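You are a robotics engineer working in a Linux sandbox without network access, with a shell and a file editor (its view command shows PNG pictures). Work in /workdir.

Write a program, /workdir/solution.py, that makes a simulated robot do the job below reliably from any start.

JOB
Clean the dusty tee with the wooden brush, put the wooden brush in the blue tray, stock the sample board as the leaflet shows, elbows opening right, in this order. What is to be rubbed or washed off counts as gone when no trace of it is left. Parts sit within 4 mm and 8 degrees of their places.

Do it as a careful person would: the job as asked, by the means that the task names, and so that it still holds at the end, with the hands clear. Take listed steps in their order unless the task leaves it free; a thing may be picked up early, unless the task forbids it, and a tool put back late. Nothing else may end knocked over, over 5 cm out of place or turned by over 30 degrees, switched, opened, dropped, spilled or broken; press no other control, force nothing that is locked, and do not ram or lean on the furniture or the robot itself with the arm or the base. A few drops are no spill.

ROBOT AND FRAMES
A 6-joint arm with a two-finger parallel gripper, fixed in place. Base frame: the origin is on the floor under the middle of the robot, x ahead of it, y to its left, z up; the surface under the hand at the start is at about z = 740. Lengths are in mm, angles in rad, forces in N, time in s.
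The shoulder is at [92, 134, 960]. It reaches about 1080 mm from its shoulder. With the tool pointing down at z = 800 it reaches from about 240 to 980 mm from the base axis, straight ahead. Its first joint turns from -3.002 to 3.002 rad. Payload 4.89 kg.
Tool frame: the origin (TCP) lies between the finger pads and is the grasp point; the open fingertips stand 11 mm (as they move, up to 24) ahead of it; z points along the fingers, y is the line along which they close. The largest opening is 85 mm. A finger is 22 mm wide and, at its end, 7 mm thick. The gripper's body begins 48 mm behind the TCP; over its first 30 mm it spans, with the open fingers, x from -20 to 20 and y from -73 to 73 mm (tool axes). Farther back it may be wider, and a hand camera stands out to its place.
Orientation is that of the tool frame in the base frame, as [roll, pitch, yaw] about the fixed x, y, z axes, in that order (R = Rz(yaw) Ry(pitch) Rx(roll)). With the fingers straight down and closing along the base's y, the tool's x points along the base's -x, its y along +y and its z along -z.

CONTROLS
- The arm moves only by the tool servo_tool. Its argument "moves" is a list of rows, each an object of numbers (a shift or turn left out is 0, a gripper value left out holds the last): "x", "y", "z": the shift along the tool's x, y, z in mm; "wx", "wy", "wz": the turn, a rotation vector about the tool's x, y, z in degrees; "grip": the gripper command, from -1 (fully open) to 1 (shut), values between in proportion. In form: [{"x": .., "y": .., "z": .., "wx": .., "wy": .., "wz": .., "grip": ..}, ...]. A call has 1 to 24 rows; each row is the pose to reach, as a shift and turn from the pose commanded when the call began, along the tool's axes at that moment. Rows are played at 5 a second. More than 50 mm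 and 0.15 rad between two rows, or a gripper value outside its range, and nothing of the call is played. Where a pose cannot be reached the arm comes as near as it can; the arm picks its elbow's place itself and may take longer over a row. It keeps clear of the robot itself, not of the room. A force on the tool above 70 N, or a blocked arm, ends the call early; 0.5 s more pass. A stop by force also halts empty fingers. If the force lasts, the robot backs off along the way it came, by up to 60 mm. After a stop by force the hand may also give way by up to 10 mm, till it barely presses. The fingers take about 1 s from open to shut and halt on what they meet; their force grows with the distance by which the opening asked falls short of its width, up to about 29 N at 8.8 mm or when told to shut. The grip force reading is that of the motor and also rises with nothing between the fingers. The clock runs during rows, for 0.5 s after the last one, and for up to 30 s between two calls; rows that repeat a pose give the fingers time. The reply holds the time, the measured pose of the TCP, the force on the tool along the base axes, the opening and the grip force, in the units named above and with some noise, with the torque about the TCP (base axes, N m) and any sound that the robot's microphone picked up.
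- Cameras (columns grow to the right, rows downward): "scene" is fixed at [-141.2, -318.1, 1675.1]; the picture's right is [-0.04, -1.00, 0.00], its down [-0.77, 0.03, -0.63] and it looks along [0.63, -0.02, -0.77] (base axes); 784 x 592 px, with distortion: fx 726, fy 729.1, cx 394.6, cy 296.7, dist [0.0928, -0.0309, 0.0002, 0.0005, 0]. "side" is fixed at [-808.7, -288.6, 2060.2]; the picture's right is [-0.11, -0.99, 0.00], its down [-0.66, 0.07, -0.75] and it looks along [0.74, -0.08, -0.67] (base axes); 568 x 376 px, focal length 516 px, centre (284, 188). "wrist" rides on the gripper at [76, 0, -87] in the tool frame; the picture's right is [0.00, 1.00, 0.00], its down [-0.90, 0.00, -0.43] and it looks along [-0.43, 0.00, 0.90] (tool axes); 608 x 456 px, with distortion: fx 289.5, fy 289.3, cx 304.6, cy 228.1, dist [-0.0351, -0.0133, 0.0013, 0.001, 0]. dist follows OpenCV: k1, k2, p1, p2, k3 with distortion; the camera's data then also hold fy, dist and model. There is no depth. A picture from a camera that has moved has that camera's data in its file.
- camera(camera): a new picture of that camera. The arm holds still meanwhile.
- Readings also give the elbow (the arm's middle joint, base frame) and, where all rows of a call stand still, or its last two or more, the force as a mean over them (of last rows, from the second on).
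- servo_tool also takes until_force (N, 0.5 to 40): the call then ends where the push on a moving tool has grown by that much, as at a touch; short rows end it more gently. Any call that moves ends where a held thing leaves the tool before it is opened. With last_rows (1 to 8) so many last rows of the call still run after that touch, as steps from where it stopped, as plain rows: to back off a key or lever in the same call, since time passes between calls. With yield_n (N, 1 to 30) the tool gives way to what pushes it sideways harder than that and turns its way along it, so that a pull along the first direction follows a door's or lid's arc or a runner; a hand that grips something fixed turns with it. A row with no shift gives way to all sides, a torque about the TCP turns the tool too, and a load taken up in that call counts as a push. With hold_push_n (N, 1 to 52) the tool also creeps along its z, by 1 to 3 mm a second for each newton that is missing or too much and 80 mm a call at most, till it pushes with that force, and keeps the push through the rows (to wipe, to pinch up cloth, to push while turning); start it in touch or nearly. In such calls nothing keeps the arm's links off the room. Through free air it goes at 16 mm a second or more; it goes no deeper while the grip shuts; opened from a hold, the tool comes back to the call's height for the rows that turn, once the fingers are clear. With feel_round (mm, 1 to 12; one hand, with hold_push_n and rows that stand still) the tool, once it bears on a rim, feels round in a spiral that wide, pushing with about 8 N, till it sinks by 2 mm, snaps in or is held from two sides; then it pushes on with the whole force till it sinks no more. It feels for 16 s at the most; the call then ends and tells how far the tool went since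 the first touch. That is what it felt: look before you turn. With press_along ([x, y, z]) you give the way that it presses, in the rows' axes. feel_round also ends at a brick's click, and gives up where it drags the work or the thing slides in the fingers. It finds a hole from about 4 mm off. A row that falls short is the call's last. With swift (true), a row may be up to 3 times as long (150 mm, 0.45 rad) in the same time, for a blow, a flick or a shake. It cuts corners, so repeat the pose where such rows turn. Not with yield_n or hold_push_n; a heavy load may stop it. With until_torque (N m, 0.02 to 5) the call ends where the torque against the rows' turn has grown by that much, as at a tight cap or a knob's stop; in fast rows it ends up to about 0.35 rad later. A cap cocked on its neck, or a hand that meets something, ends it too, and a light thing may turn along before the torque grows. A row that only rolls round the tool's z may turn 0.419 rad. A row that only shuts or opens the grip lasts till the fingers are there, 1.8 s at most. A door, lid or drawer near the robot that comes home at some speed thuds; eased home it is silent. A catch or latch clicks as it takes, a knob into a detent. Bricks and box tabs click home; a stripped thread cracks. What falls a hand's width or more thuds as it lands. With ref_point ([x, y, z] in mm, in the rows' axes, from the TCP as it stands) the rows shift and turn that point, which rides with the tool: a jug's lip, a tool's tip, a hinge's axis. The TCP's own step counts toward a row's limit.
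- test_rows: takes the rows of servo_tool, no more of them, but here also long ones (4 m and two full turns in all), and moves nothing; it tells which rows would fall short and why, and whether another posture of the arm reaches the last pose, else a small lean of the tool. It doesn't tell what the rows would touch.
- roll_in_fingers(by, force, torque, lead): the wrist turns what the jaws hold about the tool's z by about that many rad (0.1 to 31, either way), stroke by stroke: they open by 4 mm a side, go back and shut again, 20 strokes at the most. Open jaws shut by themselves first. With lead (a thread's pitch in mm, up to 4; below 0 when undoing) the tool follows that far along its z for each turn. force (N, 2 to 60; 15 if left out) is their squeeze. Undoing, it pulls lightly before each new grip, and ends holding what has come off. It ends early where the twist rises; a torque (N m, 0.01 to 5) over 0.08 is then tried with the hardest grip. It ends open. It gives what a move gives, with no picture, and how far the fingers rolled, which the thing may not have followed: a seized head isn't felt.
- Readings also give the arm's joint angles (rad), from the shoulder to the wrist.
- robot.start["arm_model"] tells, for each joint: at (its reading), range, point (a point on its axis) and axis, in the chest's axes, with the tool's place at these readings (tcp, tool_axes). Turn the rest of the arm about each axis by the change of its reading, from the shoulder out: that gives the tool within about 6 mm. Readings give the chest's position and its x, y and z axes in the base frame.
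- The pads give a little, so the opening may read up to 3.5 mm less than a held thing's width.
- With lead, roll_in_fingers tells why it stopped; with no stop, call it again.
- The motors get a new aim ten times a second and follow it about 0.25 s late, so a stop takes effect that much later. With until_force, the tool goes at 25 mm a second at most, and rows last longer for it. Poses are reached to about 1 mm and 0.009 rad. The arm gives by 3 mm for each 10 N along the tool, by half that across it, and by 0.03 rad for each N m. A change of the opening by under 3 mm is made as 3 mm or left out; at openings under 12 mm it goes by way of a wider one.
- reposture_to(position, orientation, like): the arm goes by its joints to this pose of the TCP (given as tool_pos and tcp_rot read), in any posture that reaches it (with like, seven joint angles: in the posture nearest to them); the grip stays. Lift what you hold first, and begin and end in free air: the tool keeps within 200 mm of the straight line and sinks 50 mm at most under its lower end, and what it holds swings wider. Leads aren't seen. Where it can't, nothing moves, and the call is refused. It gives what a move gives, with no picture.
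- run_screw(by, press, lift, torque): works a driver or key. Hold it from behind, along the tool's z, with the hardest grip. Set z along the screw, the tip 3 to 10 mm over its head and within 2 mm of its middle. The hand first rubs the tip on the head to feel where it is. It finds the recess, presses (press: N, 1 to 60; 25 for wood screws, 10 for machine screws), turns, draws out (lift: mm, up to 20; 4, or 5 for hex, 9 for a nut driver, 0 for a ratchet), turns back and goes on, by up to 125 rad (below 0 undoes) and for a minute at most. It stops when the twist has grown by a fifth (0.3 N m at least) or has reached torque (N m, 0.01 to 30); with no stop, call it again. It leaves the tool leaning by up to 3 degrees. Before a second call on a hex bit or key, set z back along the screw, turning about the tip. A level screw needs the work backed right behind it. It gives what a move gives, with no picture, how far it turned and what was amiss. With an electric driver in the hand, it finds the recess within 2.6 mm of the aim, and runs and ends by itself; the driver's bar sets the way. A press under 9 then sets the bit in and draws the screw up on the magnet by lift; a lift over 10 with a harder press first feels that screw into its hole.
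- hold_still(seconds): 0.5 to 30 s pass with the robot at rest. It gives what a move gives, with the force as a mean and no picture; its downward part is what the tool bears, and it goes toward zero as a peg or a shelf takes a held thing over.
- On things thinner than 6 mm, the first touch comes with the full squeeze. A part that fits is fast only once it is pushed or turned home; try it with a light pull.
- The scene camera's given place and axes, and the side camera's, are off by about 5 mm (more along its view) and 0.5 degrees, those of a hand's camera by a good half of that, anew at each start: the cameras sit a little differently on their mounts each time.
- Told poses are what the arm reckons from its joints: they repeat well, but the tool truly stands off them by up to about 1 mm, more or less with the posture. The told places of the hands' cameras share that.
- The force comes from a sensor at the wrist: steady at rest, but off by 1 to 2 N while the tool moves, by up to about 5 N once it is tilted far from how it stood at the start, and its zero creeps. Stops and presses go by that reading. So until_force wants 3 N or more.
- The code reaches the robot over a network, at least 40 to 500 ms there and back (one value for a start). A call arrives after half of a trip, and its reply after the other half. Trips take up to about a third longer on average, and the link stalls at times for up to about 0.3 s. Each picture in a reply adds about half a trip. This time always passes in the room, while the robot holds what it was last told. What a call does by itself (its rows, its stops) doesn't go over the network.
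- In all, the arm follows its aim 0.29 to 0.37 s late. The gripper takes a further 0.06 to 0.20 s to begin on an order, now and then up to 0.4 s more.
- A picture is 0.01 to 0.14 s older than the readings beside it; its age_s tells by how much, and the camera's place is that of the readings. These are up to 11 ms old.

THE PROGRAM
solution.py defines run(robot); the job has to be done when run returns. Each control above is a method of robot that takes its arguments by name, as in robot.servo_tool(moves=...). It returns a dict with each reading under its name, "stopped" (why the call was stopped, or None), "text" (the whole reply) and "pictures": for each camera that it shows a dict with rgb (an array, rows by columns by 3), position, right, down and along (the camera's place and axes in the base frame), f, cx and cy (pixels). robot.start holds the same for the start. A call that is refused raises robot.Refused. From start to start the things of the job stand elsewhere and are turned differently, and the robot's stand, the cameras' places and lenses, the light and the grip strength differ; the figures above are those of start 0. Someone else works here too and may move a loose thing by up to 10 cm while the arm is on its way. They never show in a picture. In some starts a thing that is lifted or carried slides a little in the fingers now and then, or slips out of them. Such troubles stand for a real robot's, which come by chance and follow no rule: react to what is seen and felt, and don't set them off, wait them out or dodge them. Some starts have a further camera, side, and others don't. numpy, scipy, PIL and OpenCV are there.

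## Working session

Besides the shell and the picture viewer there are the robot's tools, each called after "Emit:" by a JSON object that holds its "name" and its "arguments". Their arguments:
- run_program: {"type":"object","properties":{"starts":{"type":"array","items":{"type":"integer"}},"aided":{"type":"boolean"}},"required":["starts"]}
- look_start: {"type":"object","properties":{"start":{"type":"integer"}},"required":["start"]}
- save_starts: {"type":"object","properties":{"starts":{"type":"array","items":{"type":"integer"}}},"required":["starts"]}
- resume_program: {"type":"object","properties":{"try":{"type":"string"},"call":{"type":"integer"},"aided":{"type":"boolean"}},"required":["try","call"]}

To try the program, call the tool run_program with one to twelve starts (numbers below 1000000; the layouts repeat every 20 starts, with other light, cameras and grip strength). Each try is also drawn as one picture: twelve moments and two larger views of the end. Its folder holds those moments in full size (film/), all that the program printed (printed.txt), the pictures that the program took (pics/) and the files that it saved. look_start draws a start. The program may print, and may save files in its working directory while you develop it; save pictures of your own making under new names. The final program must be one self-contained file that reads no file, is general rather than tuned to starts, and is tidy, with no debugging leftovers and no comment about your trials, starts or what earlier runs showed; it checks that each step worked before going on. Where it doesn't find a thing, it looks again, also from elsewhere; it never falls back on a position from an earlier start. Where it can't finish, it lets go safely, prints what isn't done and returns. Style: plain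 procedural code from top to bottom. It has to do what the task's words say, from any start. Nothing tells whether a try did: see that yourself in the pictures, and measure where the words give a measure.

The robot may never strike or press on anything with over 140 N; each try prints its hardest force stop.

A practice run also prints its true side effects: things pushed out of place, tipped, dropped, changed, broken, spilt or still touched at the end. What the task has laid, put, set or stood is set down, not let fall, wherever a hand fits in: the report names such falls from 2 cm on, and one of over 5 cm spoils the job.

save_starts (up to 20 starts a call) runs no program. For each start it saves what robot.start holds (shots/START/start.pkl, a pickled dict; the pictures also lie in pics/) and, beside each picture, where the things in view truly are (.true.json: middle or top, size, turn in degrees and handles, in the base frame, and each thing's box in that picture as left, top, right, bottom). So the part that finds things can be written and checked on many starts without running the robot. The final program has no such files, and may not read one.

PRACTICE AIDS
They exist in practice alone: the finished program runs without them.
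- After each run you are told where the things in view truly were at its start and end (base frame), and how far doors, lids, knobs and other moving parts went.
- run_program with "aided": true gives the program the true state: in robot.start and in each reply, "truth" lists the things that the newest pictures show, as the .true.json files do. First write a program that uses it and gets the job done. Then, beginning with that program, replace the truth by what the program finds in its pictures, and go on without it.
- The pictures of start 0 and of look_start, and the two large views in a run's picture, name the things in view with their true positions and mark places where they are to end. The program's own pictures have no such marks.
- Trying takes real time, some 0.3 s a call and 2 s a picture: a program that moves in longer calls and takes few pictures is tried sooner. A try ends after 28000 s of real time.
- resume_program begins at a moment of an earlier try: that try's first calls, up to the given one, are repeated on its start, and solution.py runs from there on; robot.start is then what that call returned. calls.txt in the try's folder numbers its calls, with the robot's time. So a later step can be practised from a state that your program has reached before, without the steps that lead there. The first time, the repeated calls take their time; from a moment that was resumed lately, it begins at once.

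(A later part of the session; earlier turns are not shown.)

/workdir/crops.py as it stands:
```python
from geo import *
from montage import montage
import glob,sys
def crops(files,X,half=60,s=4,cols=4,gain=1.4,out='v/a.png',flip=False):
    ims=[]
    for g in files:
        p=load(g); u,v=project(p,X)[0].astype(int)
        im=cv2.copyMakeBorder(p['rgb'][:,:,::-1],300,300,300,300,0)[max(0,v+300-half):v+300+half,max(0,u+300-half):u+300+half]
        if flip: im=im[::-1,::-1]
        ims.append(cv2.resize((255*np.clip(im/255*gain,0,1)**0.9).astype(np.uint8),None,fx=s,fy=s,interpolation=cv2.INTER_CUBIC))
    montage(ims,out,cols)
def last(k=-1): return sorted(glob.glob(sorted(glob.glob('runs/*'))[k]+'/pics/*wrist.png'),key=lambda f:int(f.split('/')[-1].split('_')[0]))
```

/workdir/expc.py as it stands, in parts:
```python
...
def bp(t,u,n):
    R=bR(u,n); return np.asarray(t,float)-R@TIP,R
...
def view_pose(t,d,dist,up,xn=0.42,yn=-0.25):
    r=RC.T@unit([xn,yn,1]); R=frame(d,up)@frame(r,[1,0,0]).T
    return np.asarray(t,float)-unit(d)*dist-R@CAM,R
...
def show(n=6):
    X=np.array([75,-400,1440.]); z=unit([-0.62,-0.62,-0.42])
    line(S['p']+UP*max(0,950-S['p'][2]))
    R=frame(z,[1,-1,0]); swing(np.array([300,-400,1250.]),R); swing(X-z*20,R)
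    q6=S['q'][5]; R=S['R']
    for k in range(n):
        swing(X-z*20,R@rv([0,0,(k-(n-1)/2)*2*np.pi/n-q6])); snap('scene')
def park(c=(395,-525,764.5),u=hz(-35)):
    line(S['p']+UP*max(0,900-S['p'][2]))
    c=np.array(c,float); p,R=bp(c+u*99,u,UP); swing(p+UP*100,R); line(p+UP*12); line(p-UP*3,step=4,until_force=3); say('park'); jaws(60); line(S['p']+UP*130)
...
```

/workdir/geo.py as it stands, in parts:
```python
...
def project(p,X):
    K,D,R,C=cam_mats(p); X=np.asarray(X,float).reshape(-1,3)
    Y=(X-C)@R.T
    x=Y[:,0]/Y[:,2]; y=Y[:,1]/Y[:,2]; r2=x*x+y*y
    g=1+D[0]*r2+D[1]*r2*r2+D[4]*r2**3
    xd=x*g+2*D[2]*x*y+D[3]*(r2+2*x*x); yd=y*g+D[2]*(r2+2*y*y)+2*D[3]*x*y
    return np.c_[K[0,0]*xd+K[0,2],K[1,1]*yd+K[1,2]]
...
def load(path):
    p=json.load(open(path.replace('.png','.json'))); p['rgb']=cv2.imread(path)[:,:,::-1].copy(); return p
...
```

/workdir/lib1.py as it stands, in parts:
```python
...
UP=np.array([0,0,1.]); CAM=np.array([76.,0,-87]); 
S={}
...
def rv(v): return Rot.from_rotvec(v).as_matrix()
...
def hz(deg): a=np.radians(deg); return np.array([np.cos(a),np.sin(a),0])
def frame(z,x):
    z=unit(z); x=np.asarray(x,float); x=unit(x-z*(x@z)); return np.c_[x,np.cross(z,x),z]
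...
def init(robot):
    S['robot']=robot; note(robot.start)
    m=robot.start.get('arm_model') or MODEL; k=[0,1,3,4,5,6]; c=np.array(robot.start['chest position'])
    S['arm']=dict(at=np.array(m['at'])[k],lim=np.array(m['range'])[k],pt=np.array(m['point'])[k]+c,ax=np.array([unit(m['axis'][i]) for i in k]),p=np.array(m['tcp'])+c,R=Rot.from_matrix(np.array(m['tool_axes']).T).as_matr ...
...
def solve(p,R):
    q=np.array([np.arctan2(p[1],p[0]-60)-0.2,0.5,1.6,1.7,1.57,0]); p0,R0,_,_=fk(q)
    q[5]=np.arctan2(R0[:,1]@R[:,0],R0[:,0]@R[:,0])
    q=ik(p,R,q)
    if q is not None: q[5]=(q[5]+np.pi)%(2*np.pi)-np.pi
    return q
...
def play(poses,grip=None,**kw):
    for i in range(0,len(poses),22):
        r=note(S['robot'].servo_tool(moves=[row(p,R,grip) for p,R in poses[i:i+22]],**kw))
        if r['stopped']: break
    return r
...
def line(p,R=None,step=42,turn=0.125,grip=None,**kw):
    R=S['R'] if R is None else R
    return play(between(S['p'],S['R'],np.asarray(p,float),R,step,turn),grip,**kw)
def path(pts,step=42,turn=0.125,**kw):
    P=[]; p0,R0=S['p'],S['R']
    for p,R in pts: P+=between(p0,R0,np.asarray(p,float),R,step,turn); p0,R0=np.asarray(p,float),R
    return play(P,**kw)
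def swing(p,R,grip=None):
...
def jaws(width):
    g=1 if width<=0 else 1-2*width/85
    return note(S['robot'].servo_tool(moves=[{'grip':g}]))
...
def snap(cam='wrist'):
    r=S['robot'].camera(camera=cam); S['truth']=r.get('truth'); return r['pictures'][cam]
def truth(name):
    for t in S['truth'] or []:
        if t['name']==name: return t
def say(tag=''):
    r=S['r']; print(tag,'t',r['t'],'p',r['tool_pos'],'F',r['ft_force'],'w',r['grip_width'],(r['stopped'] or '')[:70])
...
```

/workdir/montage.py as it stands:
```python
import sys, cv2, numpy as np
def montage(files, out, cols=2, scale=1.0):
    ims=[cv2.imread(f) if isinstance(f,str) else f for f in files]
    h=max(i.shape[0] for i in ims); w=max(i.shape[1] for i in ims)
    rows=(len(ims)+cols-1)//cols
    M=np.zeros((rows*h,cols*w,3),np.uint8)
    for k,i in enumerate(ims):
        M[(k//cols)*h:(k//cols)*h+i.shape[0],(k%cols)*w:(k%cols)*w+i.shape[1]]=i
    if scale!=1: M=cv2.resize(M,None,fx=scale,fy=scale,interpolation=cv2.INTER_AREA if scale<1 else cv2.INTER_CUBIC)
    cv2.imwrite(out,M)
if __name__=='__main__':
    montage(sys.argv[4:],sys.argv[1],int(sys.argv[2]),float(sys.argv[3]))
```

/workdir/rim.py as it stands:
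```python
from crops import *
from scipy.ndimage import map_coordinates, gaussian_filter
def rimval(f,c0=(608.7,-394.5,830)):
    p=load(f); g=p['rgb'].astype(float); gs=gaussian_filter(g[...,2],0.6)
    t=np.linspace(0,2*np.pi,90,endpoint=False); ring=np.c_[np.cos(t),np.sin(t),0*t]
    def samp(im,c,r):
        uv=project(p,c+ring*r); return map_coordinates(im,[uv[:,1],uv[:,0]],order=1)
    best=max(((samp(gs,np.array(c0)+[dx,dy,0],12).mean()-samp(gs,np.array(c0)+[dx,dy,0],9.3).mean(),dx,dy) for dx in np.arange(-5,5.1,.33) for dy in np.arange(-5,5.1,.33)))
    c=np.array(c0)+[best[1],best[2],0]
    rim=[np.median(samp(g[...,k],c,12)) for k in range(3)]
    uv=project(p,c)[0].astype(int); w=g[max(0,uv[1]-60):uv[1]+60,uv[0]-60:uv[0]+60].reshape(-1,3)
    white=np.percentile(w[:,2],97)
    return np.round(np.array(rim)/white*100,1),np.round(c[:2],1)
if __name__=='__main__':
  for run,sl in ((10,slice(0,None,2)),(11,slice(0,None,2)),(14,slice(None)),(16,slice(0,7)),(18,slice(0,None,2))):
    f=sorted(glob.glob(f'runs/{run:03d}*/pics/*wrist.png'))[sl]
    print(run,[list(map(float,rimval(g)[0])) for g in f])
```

Emit:
{"name": "resume_program", "arguments": {"try": "029_start0", "call": 168, "aided": true}}

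```text
start 0: the program ran to its end; ended at 564 s after 131 calls; force stops 0; side effects: sample small tee is still touched; picture: runs/033_start0/film.png
truly, at the start (base frame, mm): wooden brush middle [316.0, -511.0, 763.0], turned 75.0 degrees; dusty tee middle [406.0, -375.0, 753.0], turned -44.0 degrees; sample tray top [320.0, -615.0, 744.0], turned -135.0 degrees; large sample tee middle [742.0, -177.0, 756.0], turned 33.0 degrees; large sample elbow middle [506.0, -296.0, 756.0], turned -30.0 degrees; small sample coupler middle [558.0, -220.0, 753.0], turned -12.0 degrees; small sample elbow middle [648.0, -142.0, 753.0], turned -45.0 degrees
truly, at the end (base frame, mm): wooden brush middle [396.0, -526.0, 764.0], turned 145.0 degrees; dusty tee middle [66.0, -406.0, 1434.0], turned 113.0 degrees; sample tray top [320.0, -615.0, 744.0], turned -135.0 degrees; large sample tee middle [742.0, -177.0, 756.0], turned 33.0 degrees; large sample elbow middle [506.0, -296.0, 756.0], turned -30.0 degrees; small sample coupler middle [558.0, -220.0, 753.0], turned -12.0 degrees; small sample elbow middle [648.0, -142.0, 753.0], turned -45.0 degrees
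park t 312.7 p [375.2, -510.9, 772.6] F [-3.2, -0.1, 4.7] w 40.1 stopped in row 4: the force on the tool changed by as much as was aske
at brush t 339.4 p [374.5, -511.2, 772.7] F [-3.0, 0.4, 4.2] w 60.8 
held t 341.4 p [374.5, -511.3, 773.0] F [-3.0, 0.4, 4.2] w 40.1 
pump None t 361.5 p [547.3, -463.2, 825.8] F [-0.4, 0.6, -0.1] w 40.1 
pump None t 375.3 p [547.4, -462.2, 825.3] F [-0.5, 1.2, 0.5] w 40.1 
pump None t 389.4 p [547.1, -463.4, 825.2] F [-0.5, 1.0, 0.1] w 40.1 
pump None t 403.6 p [547.6, -462.6, 825.3] F [-1.1, 0.9, 0.3] w 40.1 
pump None t 417.9 p [547.2, -463.4, 825.3] F [-0.8, 0.6, 0.0] w 40.1 
pump None t 441.9 p [672.3, -324.8, 828.7] F [-0.7, -0.5, 1.7] w 40.1 
pump None t 455.6 p [673.6, -324.2, 828.5] F [-0.6, -0.5, 1.3] w 40.1 
pump None t 469.4 p [673.0, -325.1, 828.0] F [-1.0, -0.3, 1.3] w 40.1 
pump None t 483.4 p [672.7, -324.8, 828.2] F [-0.6, -0.3, 1.3] w 40.1 
pump None t 497.7 p [673.0, -325.0, 829.2] F [-0.6, 0.0, 1.7] w 40.1 
park t 508.0 p [375.0, -511.5, 773.1] F [-3.1, 0.0, 5.1] w 40.1 stopped in row 4: the force on the tool changed by as much as was aske
mid t 519.8 p [608.8, -395.5, 810.9] F [-0.8, 0.5, 1.7] w 26.8
```

```bash
cd /workdir && python -c "
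from crops import *
f=sorted(glob.glob('runs/033*/pics/*wrist.png'));print(len(f))
crops(f[-12:-6],[581,-423,791],half=45,s=3.3,cols=6,gain=1.9)
crops(f[-6:],[636.4,-368,791],half=45,s=3.3,cols=6,gain=1.9,out='v/b.png')
cv2.imwrite('v/a.png',np.vstack([cv2.imread('v/a.png'),cv2.imread('v/b.png')]))
f=sorted(glob.glob('runs/033*/pics/*scene.png'))[-12:]
crops(f,[66,-406,1434],half=110,s=2,cols=4,gain=1.6,out='v/b.png')
"
```

```text
12
```

View /workdir/v/a.png

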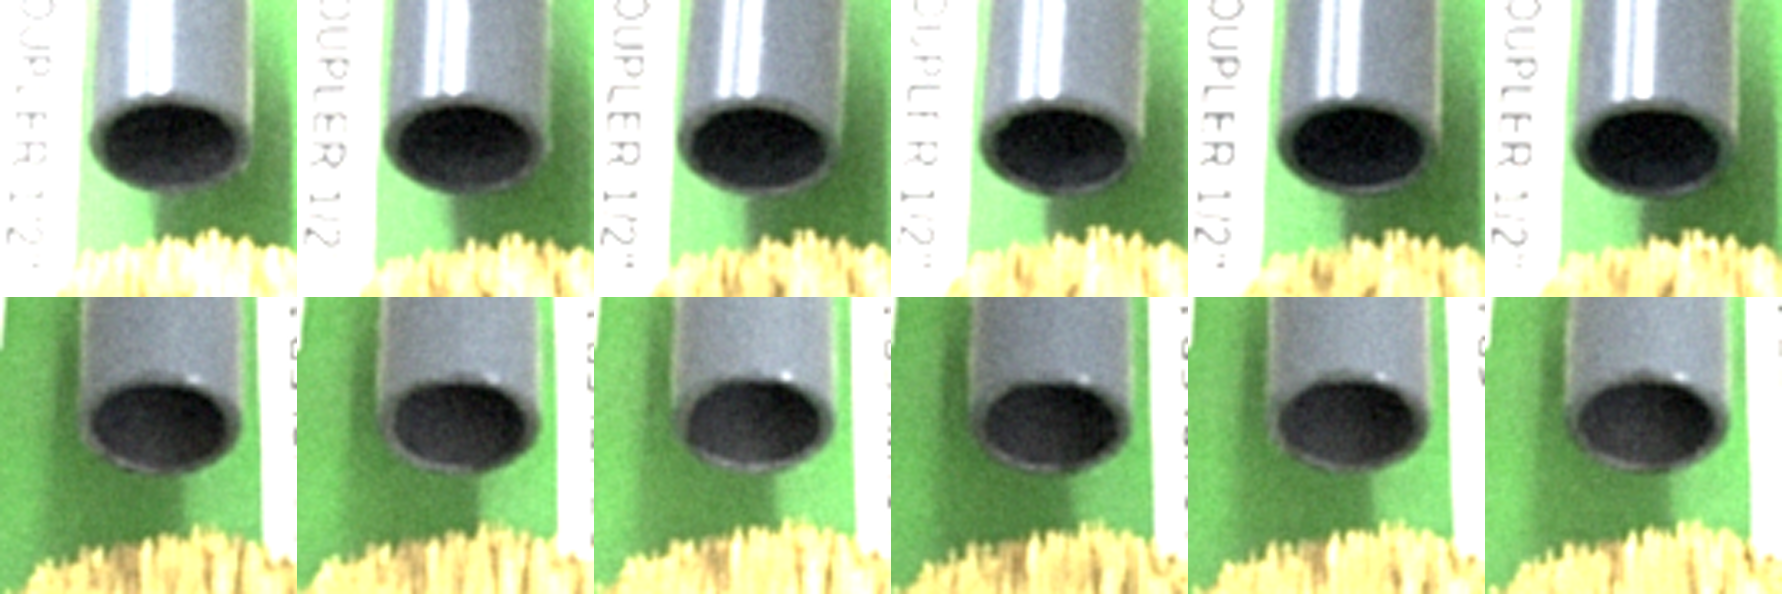

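View /workdir/v/b.png

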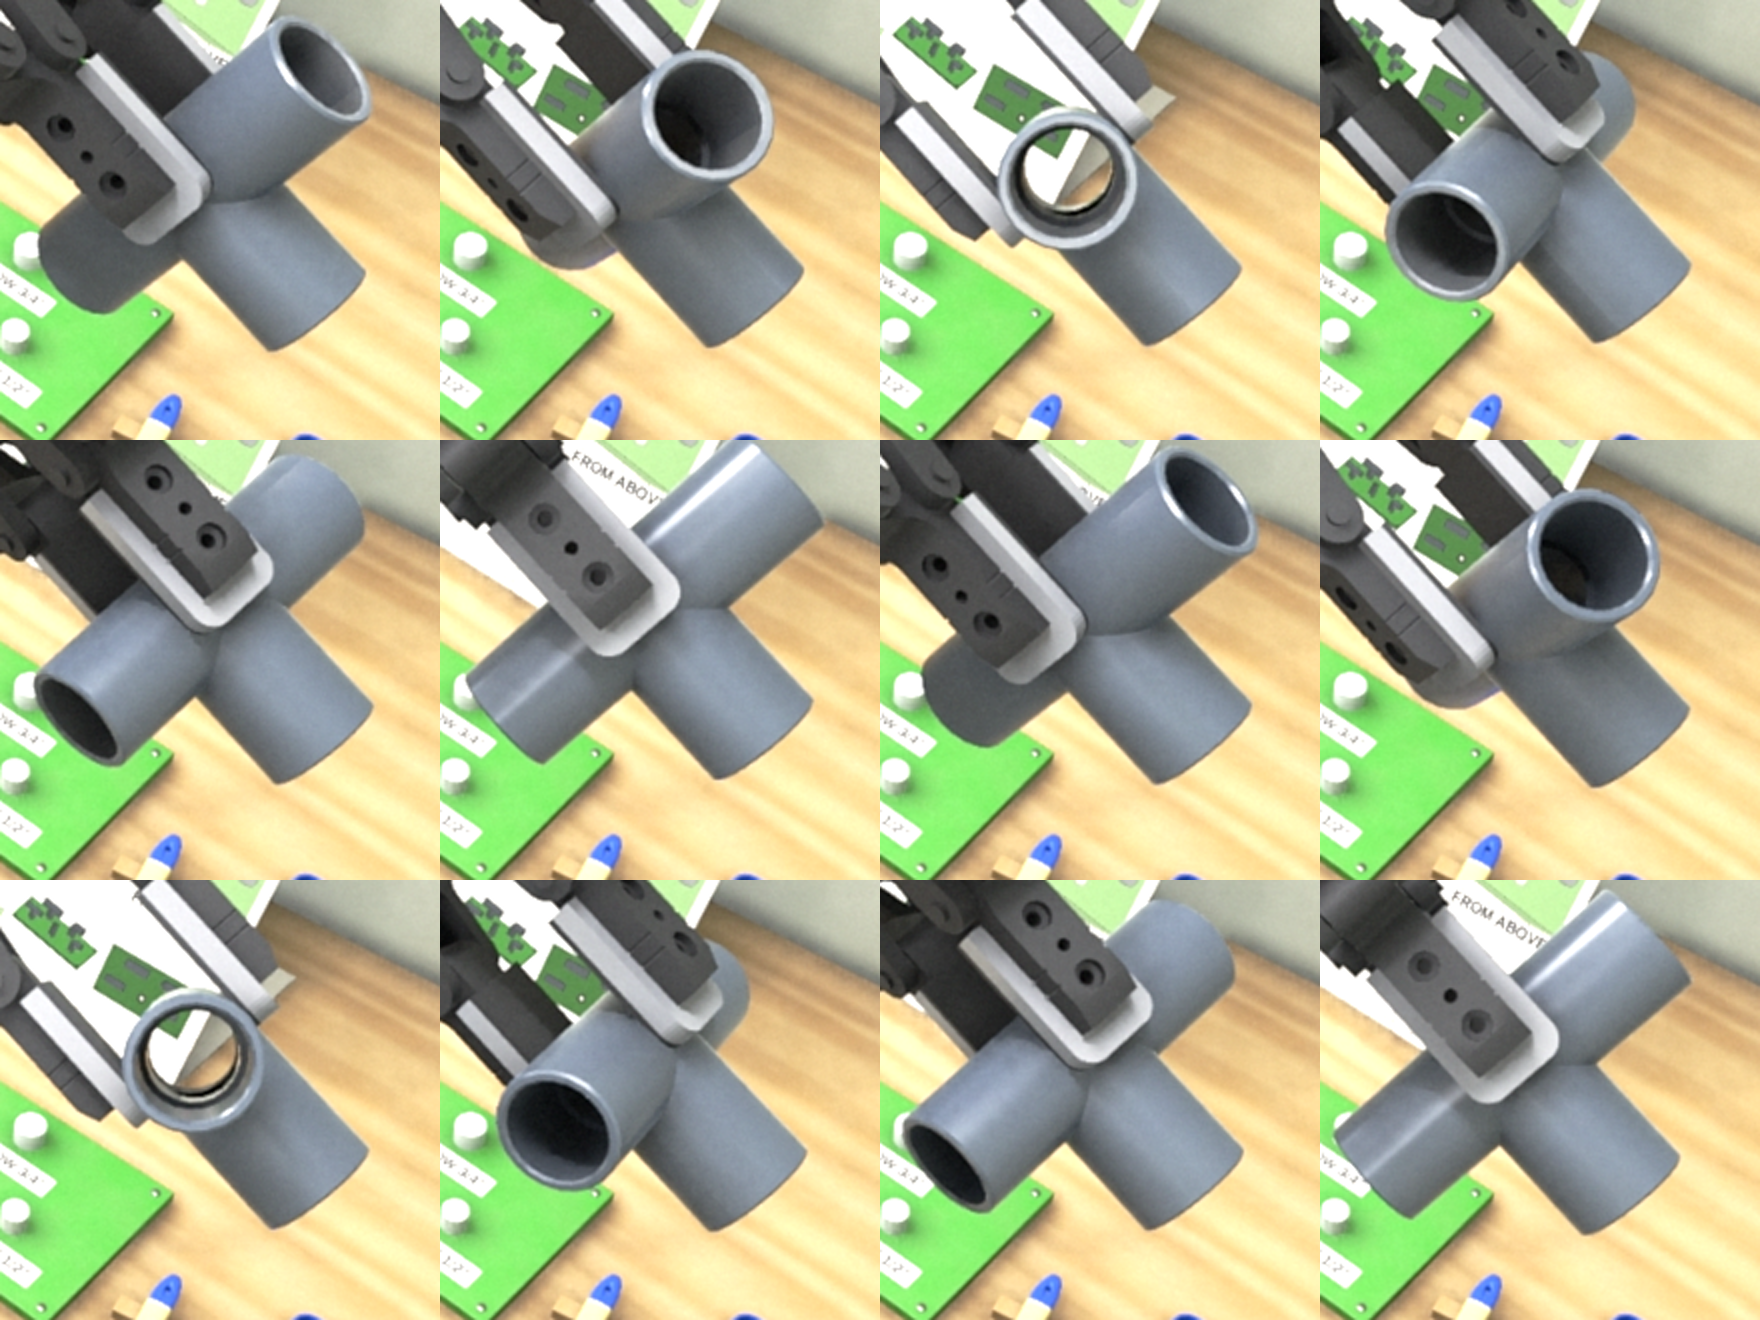

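```bash
cd /workdir
grep -n "341.4\|34[0-9]\.[0-9] s" runs/033_start0/calls.txt
cat > bore.py <<'E'
from crops import *
from scipy.ndimage import map_coordinates, gaussian_filter
def bore(f,m,a):
    p=load(f); g=gaussian_filter(p['rgb'].astype(float),(0.6,0.6,0)); w=np.cross([0,0,1],a); UP=np.array([0,0,1.])
    t=np.linspace(0,2*np.pi,40,endpoint=False); ring=np.outer(np.cos(t),w)+np.outer(np.sin(t),UP)
    def samp(k,X):
        uv=project(p,X); return map_coordinates(g[...,k],[uv[:,1],uv[:,0]],order=1)
    best=max((samp(2,m+w*dx+UP*dz+ring*12).mean()-samp(2,m+w*dx+UP*dz+ring*8.5).mean(),dx,dz) for dx in np.arange(-8,8,.4) for dz in np.arange(-5,5,.4))
    m=m+w*best[1]+UP*best[2]
    low=ring[(np.sin(t)<-0.6)]
    X=np.concatenate([m+low*10.5-a*d for d in (4,6,8,10)])
    top=np.concatenate([m+ring[abs(np.sin(t)-.6)<.25]*13.5-a*d for d in (6,9,12,15)])
    ref=np.median(samp(1,top))
    return [round(100*samp(k,X).mean()/ref) for k in (0,2)],round(100*samp(1,m+ring*12).mean()/ref)
if __name__=='__main__':
    f=sorted(glob.glob(f'runs/{sys.argv[1]}*/pics/*wrist.png')); n=len(f)//2; c=np.array([608.8,-395.5,791])
    for fs,y in ((f[:n],225),(f[n:],45)):
        a=np.array([np.cos(np.radians(y)),np.sin(np.radians(y)),0]); print([bore(g,c+a*39,a) for g in fs])
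E
python bore.py 033
```

```text
189:189 341.4 s servo_tool
190:190 343.1 s servo_tool
191:191 344.1 s servo_tool
192:192 348.2 s servo_tool
193:193 349.7 s servo_tool
194:194 349.9 s camera
[([12, 12], 80), ([10, 11], 82), ([10, 11], 78), ([9, 10], 80), ([8, 9], 79), ([7, 9], 80)]
[([25, 23], 94), ([24, 23], 94), ([27, 27], 97), ([24, 23], 90), ([26, 25], 97), ([27, 26], 97)]
```

```bash
cd /workdir && cat > expv.py <<'E'
def run(robot):
    init(robot); a=UP; f=hz(226); m=np.array([608.7,-394.8,830])+np.cross(UP,f)*4.5
    def P(depth,lean,off):
        L=np.radians(lean); return bp(m-a*depth+f*off,-a*np.cos(L)+f*np.sin(L),f)
    V=view_pose([608.7,-394.5,830],-UP,175,f,0.4,-0.3)
    swing(V[0]+UP*20,V[1]); line(*V); snap(); top=None
    for i in range(ROUNDS):
        path([P(-25,30,1),P(-8,30,1)]); r=line(*P(12,30,1),step=1.6,until_force=3); s1=r['stopped']
        line(*P(12,LEAN,OFF),step=4,turn=.06)
        if top is None:
            z0=S['p'][2]; r=line(*P(30,LEAN,OFF),step=1.6,until_force=3); top=12+z0-S['p'][2]; print('bottom',top,r['stopped'])
        r=play([P(d,LEAN,OFF) for k in range(CYC) for d in (min(top-1.5,DEEP)-STROKE,min(top-1.5,DEEP))],until_force=6); say('pump '+str(s1)[:20])
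        path([P(8,30,1),P(-25,30,1),V]); snap()
E
cat > rimv.py <<'E'
from rim import *
for r in sys.argv[1:]:
    print(r,[list(map(float,rimval(g)[0])) for g in sorted(glob.glob(f'runs/{r}*/pics/*wrist.png'))])
E
(cat lib1.py expc.py expv.py; echo "LEAN,OFF,DEEP,STROKE,CYC,ROUNDS=20,9,30,12,3,6") > solution.py
```

```text
(no output)
```

Emit:
{"name": "resume_program", "arguments": {"try": "017_start0", "call": 46, "aided": true}}

```text
start 0: the program ran to its end; ended at 158 s after 40 calls; force stops 0; side effects: sample brush is still touched; picture: runs/034_start0/film.png
truly, at the start (base frame, mm): wooden brush middle [316.0, -511.0, 763.0], turned 75.0 degrees; dusty tee middle [406.0, -375.0, 753.0], turned -44.0 degrees; sample tray top [320.0, -615.0, 744.0], turned -135.0 degrees; large sample tee middle [742.0, -177.0, 756.0], turned 33.0 degrees; large sample elbow middle [506.0, -296.0, 756.0], turned -30.0 degrees; small sample coupler middle [558.0, -220.0, 753.0], turned -12.0 degrees; small sample elbow middle [648.0, -142.0, 753.0], turned -45.0 degrees
truly, at the end (base frame, mm): wooden brush middle [690.0, -350.0, 920.0], turned -117.0 degrees; dusty tee middle [618.0, -388.0, 791.0], turned 45.0 degrees; sample tray top [320.0, -615.0, 744.0], turned -135.0 degrees; large sample tee middle [742.0, -177.0, 756.0], turned 33.0 degrees; large sample elbow middle [506.0, -296.0, 756.0], turned -30.0 degrees; small sample coupler middle [558.0, -220.0, 753.0], turned -12.0 degrees; small sample elbow middle [648.0, -142.0, 753.0], turned -45.0 degrees; sample board leaflet middle [896.0, -541.0, 873.0], turned -136.0 degrees; brush rest middle [395.0, -525.0, 750.0], turned -35.0 degrees
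bottom 28.59999999999991 None
pump None t 84.8 p [618.1, -391.1, 875.3] F [-0.7, 1.0, -0.4] w 40.1 
pump None t 98.5 p [618.1, -391.5, 876.0] F [-0.7, 1.0, 0.0] w 40.1 
pump None t 112.3 p [618.1, -391.8, 876.6] F [-0.4, 1.1, -0.1] w 40.1 
pump None t 126.1 p [617.7, -392.1, 876.0] F [-0.7, 0.9, -0.5] w 40.1 
pump None t 141.6 p [618.5, -391.8, 876.7] F [-0.4, 0.9, 0.0] w 40.1 
pump None t 155.3 p [617.8, -391.5, 875.7] F [-0.9, 0.8, -0.2] w 40.1
```

```bash
cd /workdir && python rimv.py 034; (cat lib1.py expc.py expv.py; echo "LEAN,OFF,DEEP,STROKE,CYC,ROUNDS=30,15,15,11,4,5") > solution.py
```

```text
034 [[53.5, 56.0, 57.4], [50.9, 53.8, 55.9], [51.7, 53.9, 57.0], [52.0, 54.9, 57.6], [46.7, 49.0, 51.5], [45.2, 48.0, 51.2], [45.2, 47.8, 51.5]]
```

Emit:
{"name": "resume_program", "arguments": {"try": "017_start0", "call": 46, "aided": true}}

```text
start 0: the program ran to its end; ended at 145 s after 34 calls; force stops 0; side effects: sample brush is still touched; picture: runs/035_start0/film.png
truly, at the start (base frame, mm): wooden brush middle [316.0, -511.0, 763.0], turned 75.0 degrees; dusty tee middle [406.0, -375.0, 753.0], turned -44.0 degrees; sample tray top [320.0, -615.0, 744.0], turned -135.0 degrees; large sample tee middle [742.0, -177.0, 756.0], turned 33.0 degrees; large sample elbow middle [506.0, -296.0, 756.0], turned -30.0 degrees; small sample coupler middle [558.0, -220.0, 753.0], turned -12.0 degrees; small sample elbow middle [648.0, -142.0, 753.0], turned -45.0 degrees
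truly, at the end (base frame, mm): wooden brush middle [690.0, -350.0, 920.0], turned -117.0 degrees; dusty tee middle [618.0, -388.0, 791.0], turned 49.0 degrees; sample tray top [320.0, -615.0, 744.0], turned -135.0 degrees; large sample tee middle [742.0, -177.0, 756.0], turned 33.0 degrees; large sample elbow middle [506.0, -296.0, 756.0], turned -30.0 degrees; small sample coupler middle [558.0, -220.0, 753.0], turned -12.0 degrees; small sample elbow middle [648.0, -142.0, 753.0], turned -45.0 degrees; sample board leaflet middle [896.0, -541.0, 873.0], turned -136.0 degrees; brush rest middle [395.0, -525.0, 750.0], turned -35.0 degrees
bottom 29.899999999999977 None
pump None t 85.8 p [623.0, -386.9, 883.3] F [-0.2, 0.1, -0.4] w 40.1 
pump None t 99.7 p [622.9, -386.8, 883.9] F [-0.4, 0.3, -0.3] w 40.1 
pump None t 113.7 p [622.2, -387.3, 883.2] F [-0.5, 0.5, -0.3] w 40.1 
pump None t 127.6 p [622.0, -386.4, 883.6] F [-0.3, 0.6, -0.4] w 40.1 
pump None t 141.7 p [622.5, -387.0, 883.9] F [-0.3, 0.4, 0.4] w 40.1
```

```bash
cd /workdir && python rimv.py 035
```

```text
035 [[53.5, 56.0, 57.4], [46.9, 49.5, 53.0], [46.0, 49.0, 52.1], [44.3, 46.4, 49.5], [45.1, 48.0, 50.8], [46.5, 49.4, 52.9]]
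```

```bash
cd /workdir
cat > exp1.py <<'E'
def run(robot):
    init(robot); c=np.array([608.8,-395.5,791])
    for a,cyc in ((hz(225),5),(hz(45),9)):
        m=c+a*39+np.cross(UP,a)*4.5
        def P(depth,lean,off):
            L=np.radians(lean); return bp(m-a*depth-UP*off,-a*np.cos(L)-UP*np.sin(L),UP)
        p,R=P(-8,30,1); line(S['p']+UP*max(0,930-S['p'][2])); swing(p+UP*110,R); line(p)
        r=line(*P(12,30,1),step=1.6,until_force=3); s1=r['stopped']; say('in')
        line(*P(10,30,15),step=4); say('down'); snap()
        r=play([P(d,30,15) for k in range(cyc) for d in (5,17)],until_force=6); say('pump '+str(s1)[:20]); snap()
        path([P(8,30,1),P(-14,30,1)])
    park(u=hz(145))
    snap('scene'); t=truth('dusty tee'); a=hz(t['yaw']); R=frame(-UP,a)
    if abs(solve(c,R)[5])>1.6: R=R@rv([0,0,np.pi])
    swing(c+UP*90,R); jaws(55); line(c+UP*20); jaws(0); say('mid'); line(S['p']+UP*30,step=10); show(12)
E
cat lib1.py expc.py exp1.py > solution.py
```

```text
(no output)
```

Emit:
{"name": "resume_program", "arguments": {"try": "033_start0", "call": 189, "aided": true}}

```text
start 0: the program ran to its end; ended at 451 s after 59 calls; force stops 0; side effects: sample small tee is still touched; picture: runs/036_start0/film.png
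truly, at the start (base frame, mm): wooden brush middle [316.0, -511.0, 763.0], turned 75.0 degrees; dusty tee middle [406.0, -375.0, 753.0], turned -44.0 degrees; sample tray top [320.0, -615.0, 744.0], turned -135.0 degrees; large sample tee middle [742.0, -177.0, 756.0], turned 33.0 degrees; large sample elbow middle [506.0, -296.0, 756.0], turned -30.0 degrees; small sample coupler middle [558.0, -220.0, 753.0], turned -12.0 degrees; small sample elbow middle [648.0, -142.0, 753.0], turned -45.0 degrees
truly, at the end (base frame, mm): wooden brush middle [395.0, -525.0, 764.0], turned 145.0 degrees; dusty tee middle [67.0, -407.0, 1434.0], turned 113.0 degrees; sample tray top [320.0, -615.0, 744.0], turned -135.0 degrees; large sample tee middle [742.0, -177.0, 756.0], turned 33.0 degrees; large sample elbow middle [506.0, -296.0, 756.0], turned -30.0 degrees; small sample coupler middle [558.0, -220.0, 753.0], turned -12.0 degrees; small sample elbow middle [648.0, -142.0, 753.0], turned -45.0 degrees
in t 352.2 p [550.6, -460.8, 834.5] F [-1.0, 0.3, -0.3] w 40.1 
down t 353.9 p [548.2, -461.8, 820.4] F [-0.9, 0.7, 0.4] w 40.1 
pump None t 359.6 p [554.3, -456.9, 820.7] F [-0.9, 0.4, 0.3] w 40.1 
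in t 374.7 p [667.2, -330.4, 834.0] F [-0.2, -0.1, 1.3] w 40.1 
down t 376.4 p [668.7, -329.7, 820.7] F [-0.4, 0.0, 2.0] w 40.1 
pump None t 385.9 p [663.2, -333.8, 820.7] F [-0.3, -0.2, 1.7] w 40.1 
park t 395.4 p [374.4, -510.7, 773.1] F [-3.8, -0.3, 5.5] w 40.1 stopped in row 4: the force on the tool changed by as much as was aske
mid t 407.3 p [608.8, -395.9, 810.9] F [-1.3, 0.2, 1.6] w 26.8
```

```bash
cd /workdir && python -c "
from crops import *
f=sorted(glob.glob('runs/036*/pics/*wrist.png'))
crops(f[-4:],[609,-395,791],half=110,s=2,cols=4,gain=1.3)
f=sorted(glob.glob('runs/036*/pics/*scene.png'))[-12:]
crops([f[i] for i in (0,1,2,3,6,7,8,9)],[66,-406,1434],half=110,s=2,cols=4,gain=1.6,out='v/b.png')
cv2.imwrite('v/a.png',np.vstack([cv2.imread('v/a.png'),cv2.imread('v/b.png')]))
"
```

```text
(no output)
```

View /workdir/v/a.png

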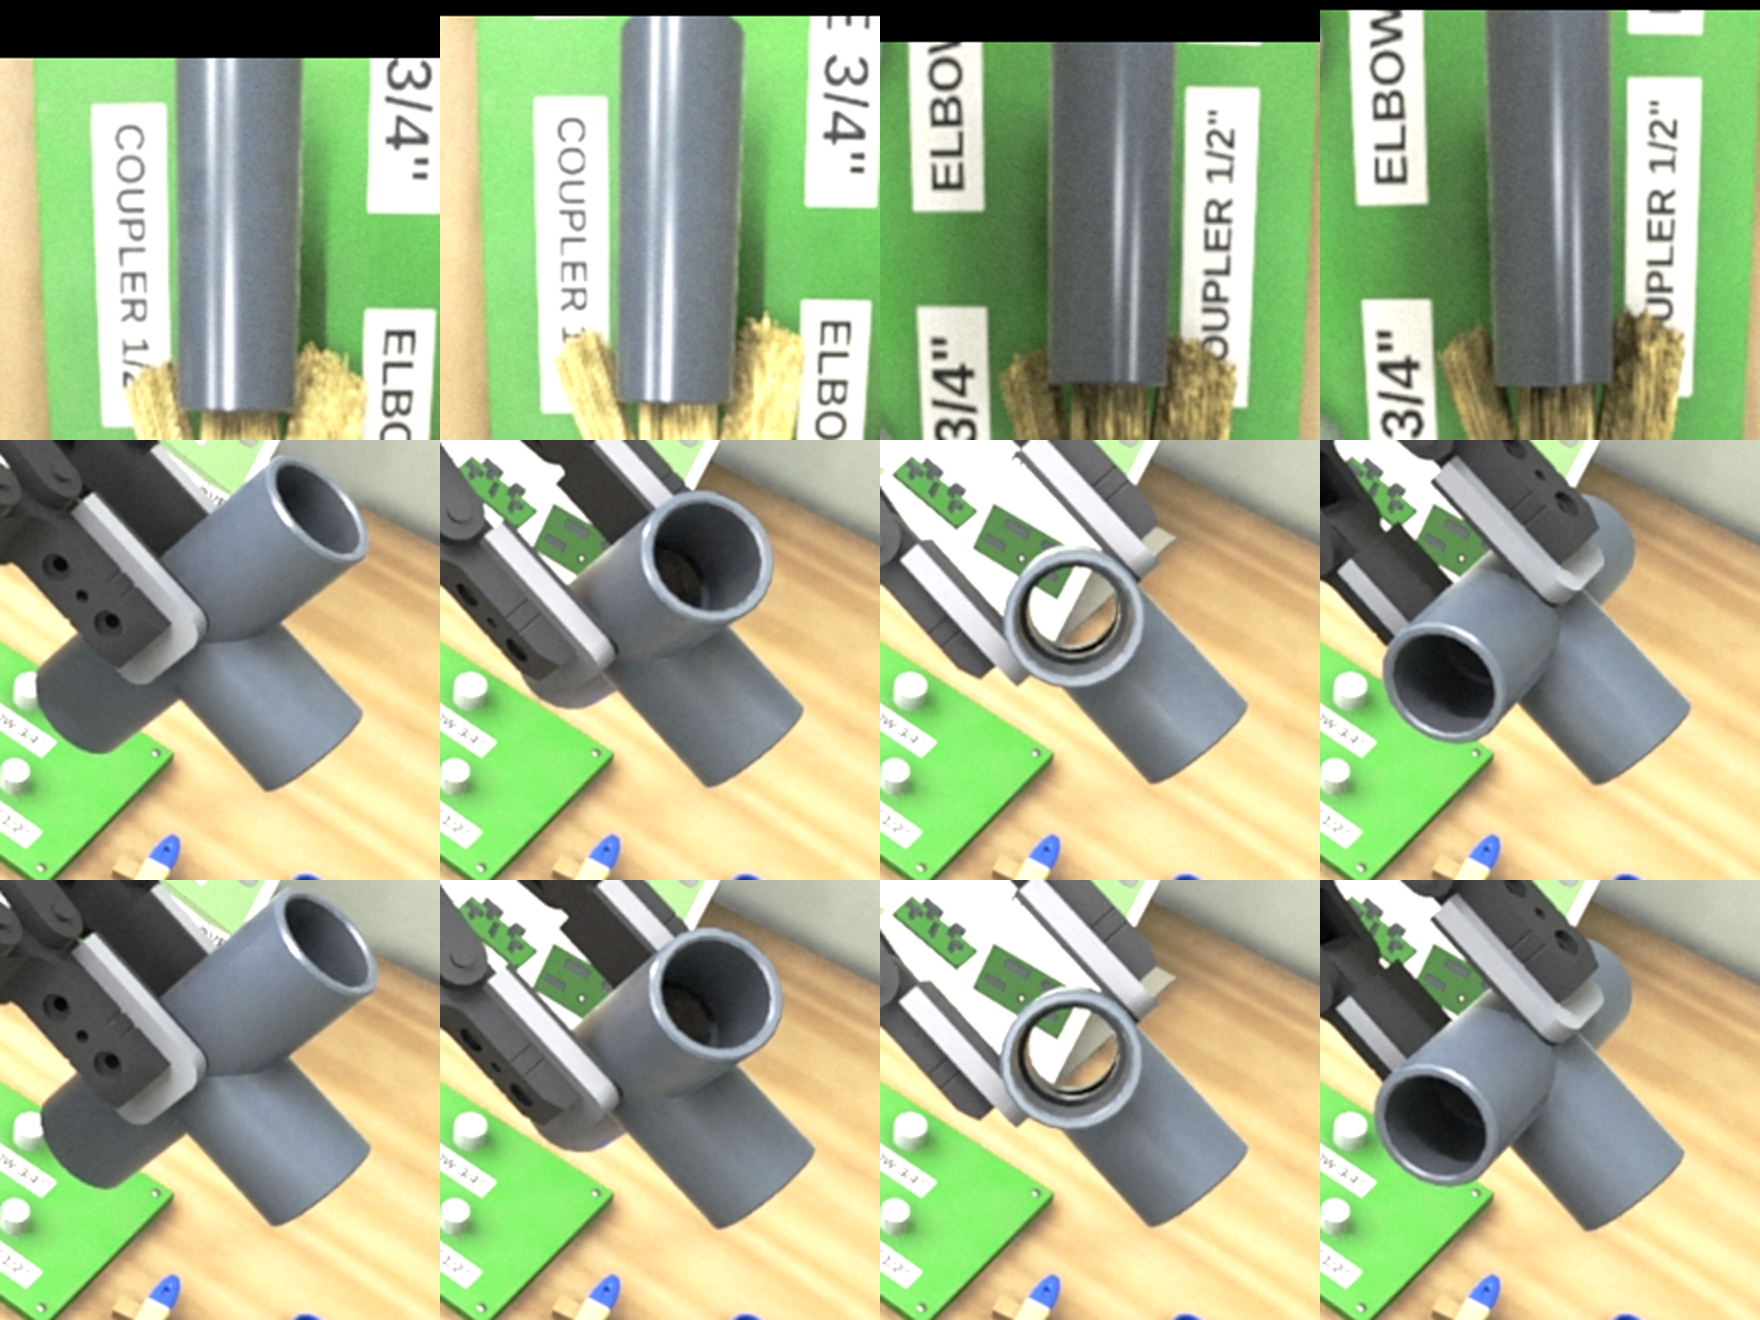

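```bash
cd /workdir && python - <<'E'
s=open('exp1.py').read()
s=s.replace("((hz(225),5),(hz(45),9))","((hz(225),7),(hz(45),12))")
s=s.replace("""        r=play([P(d,30,15) for k in range(cyc) for d in (5,17)],until_force=6); say('pump '+str(s1)[:20]); snap()
""","""        p0=S['p'].copy(); r=line(*P(26,30,15),step=1.6,until_force=3); top=10+(p0-S['p'])@a; print('bottom',top,r['stopped']); top=min(top-2,24)
        r=play([P(d,30,15) for k in range(cyc) for d in (top-16,top)],until_force=6); say('pump '+str(s1)[:20]); snap()
""")
open('exp1.py','w').write(s)
E
cat lib1.py expc.py exp1.py > solution.py
```

```text
(no output)
```

Emit:
{"name": "resume_program", "arguments": {"try": "033_start0", "call": 189, "aided": true}}

```text
start 0: the program ran to its end; ended at 469 s after 62 calls; force stops 0; side effects: sample small tee is still touched; picture: runs/037_start0/film.png
truly, at the start (base frame, mm): wooden brush middle [316.0, -511.0, 763.0], turned 75.0 degrees; dusty tee middle [406.0, -375.0, 753.0], turned -44.0 degrees; sample tray top [320.0, -615.0, 744.0], turned -135.0 degrees; large sample tee middle [742.0, -177.0, 756.0], turned 33.0 degrees; large sample elbow middle [506.0, -296.0, 756.0], turned -30.0 degrees; small sample coupler middle [558.0, -220.0, 753.0], turned -12.0 degrees; small sample elbow middle [648.0, -142.0, 753.0], turned -45.0 degrees
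truly, at the end (base frame, mm): wooden brush middle [396.0, -526.0, 764.0], turned 145.0 degrees; dusty tee middle [67.0, -407.0, 1435.0], turned 113.0 degrees; sample tray top [320.0, -615.0, 744.0], turned -135.0 degrees; large sample tee middle [742.0, -177.0, 756.0], turned 33.0 degrees; large sample elbow middle [506.0, -296.0, 756.0], turned -30.0 degrees; small sample coupler middle [558.0, -220.0, 753.0], turned -12.0 degrees; small sample elbow middle [648.0, -142.0, 753.0], turned -45.0 degrees
in t 352.2 p [550.6, -460.8, 834.5] F [-1.0, 0.3, -0.3] w 40.1 
down t 353.9 p [548.2, -461.8, 820.4] F [-0.9, 0.7, 0.4] w 40.1 
bottom 26.75843071412117 None
pump None t 367.1 p [559.0, -451.7, 820.5] F [-1.4, -0.3, 0.2] w 40.1 
in t 381.9 p [667.2, -330.7, 834.0] F [-0.4, -0.1, 1.7] w 40.1 
down t 383.5 p [668.6, -328.5, 820.9] F [-0.2, -0.4, 2.0] w 40.1 
bottom 26.404877323527934 None
pump None t 404.0 p [658.4, -339.3, 821.2] F [-0.3, -0.1, 1.5] w 40.1 
park t 413.5 p [375.2, -511.5, 772.9] F [-3.3, 0.1, 4.5] w 40.1 stopped in row 4: the force on the tool changed by as much as was aske
mid t 425.4 p [608.2, -395.6, 811.1] F [-0.2, -0.5, 1.1] w 26.8
```

```bash
cd /workdir && cat > insp.py <<'E'
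from crops import *
d=sorted(glob.glob('runs/*'))[-1]
f=sorted(glob.glob(d+'/pics/*wrist.png'))
crops(f[-4:],[609,-395,791],half=110,s=2,cols=4,gain=1.3)
f=sorted(glob.glob(d+'/pics/*scene.png'))[-12:]
crops([f[i] for i in (0,1,2,3,6,7,8,9)],[66,-406,1434],half=110,s=2,cols=4,gain=1.6,out='v/b.png')
cv2.imwrite('v/a.png',np.vstack([cv2.imread('v/a.png'),cv2.imread('v/b.png')]))
E
python insp.py
```

```text
(no output)
```

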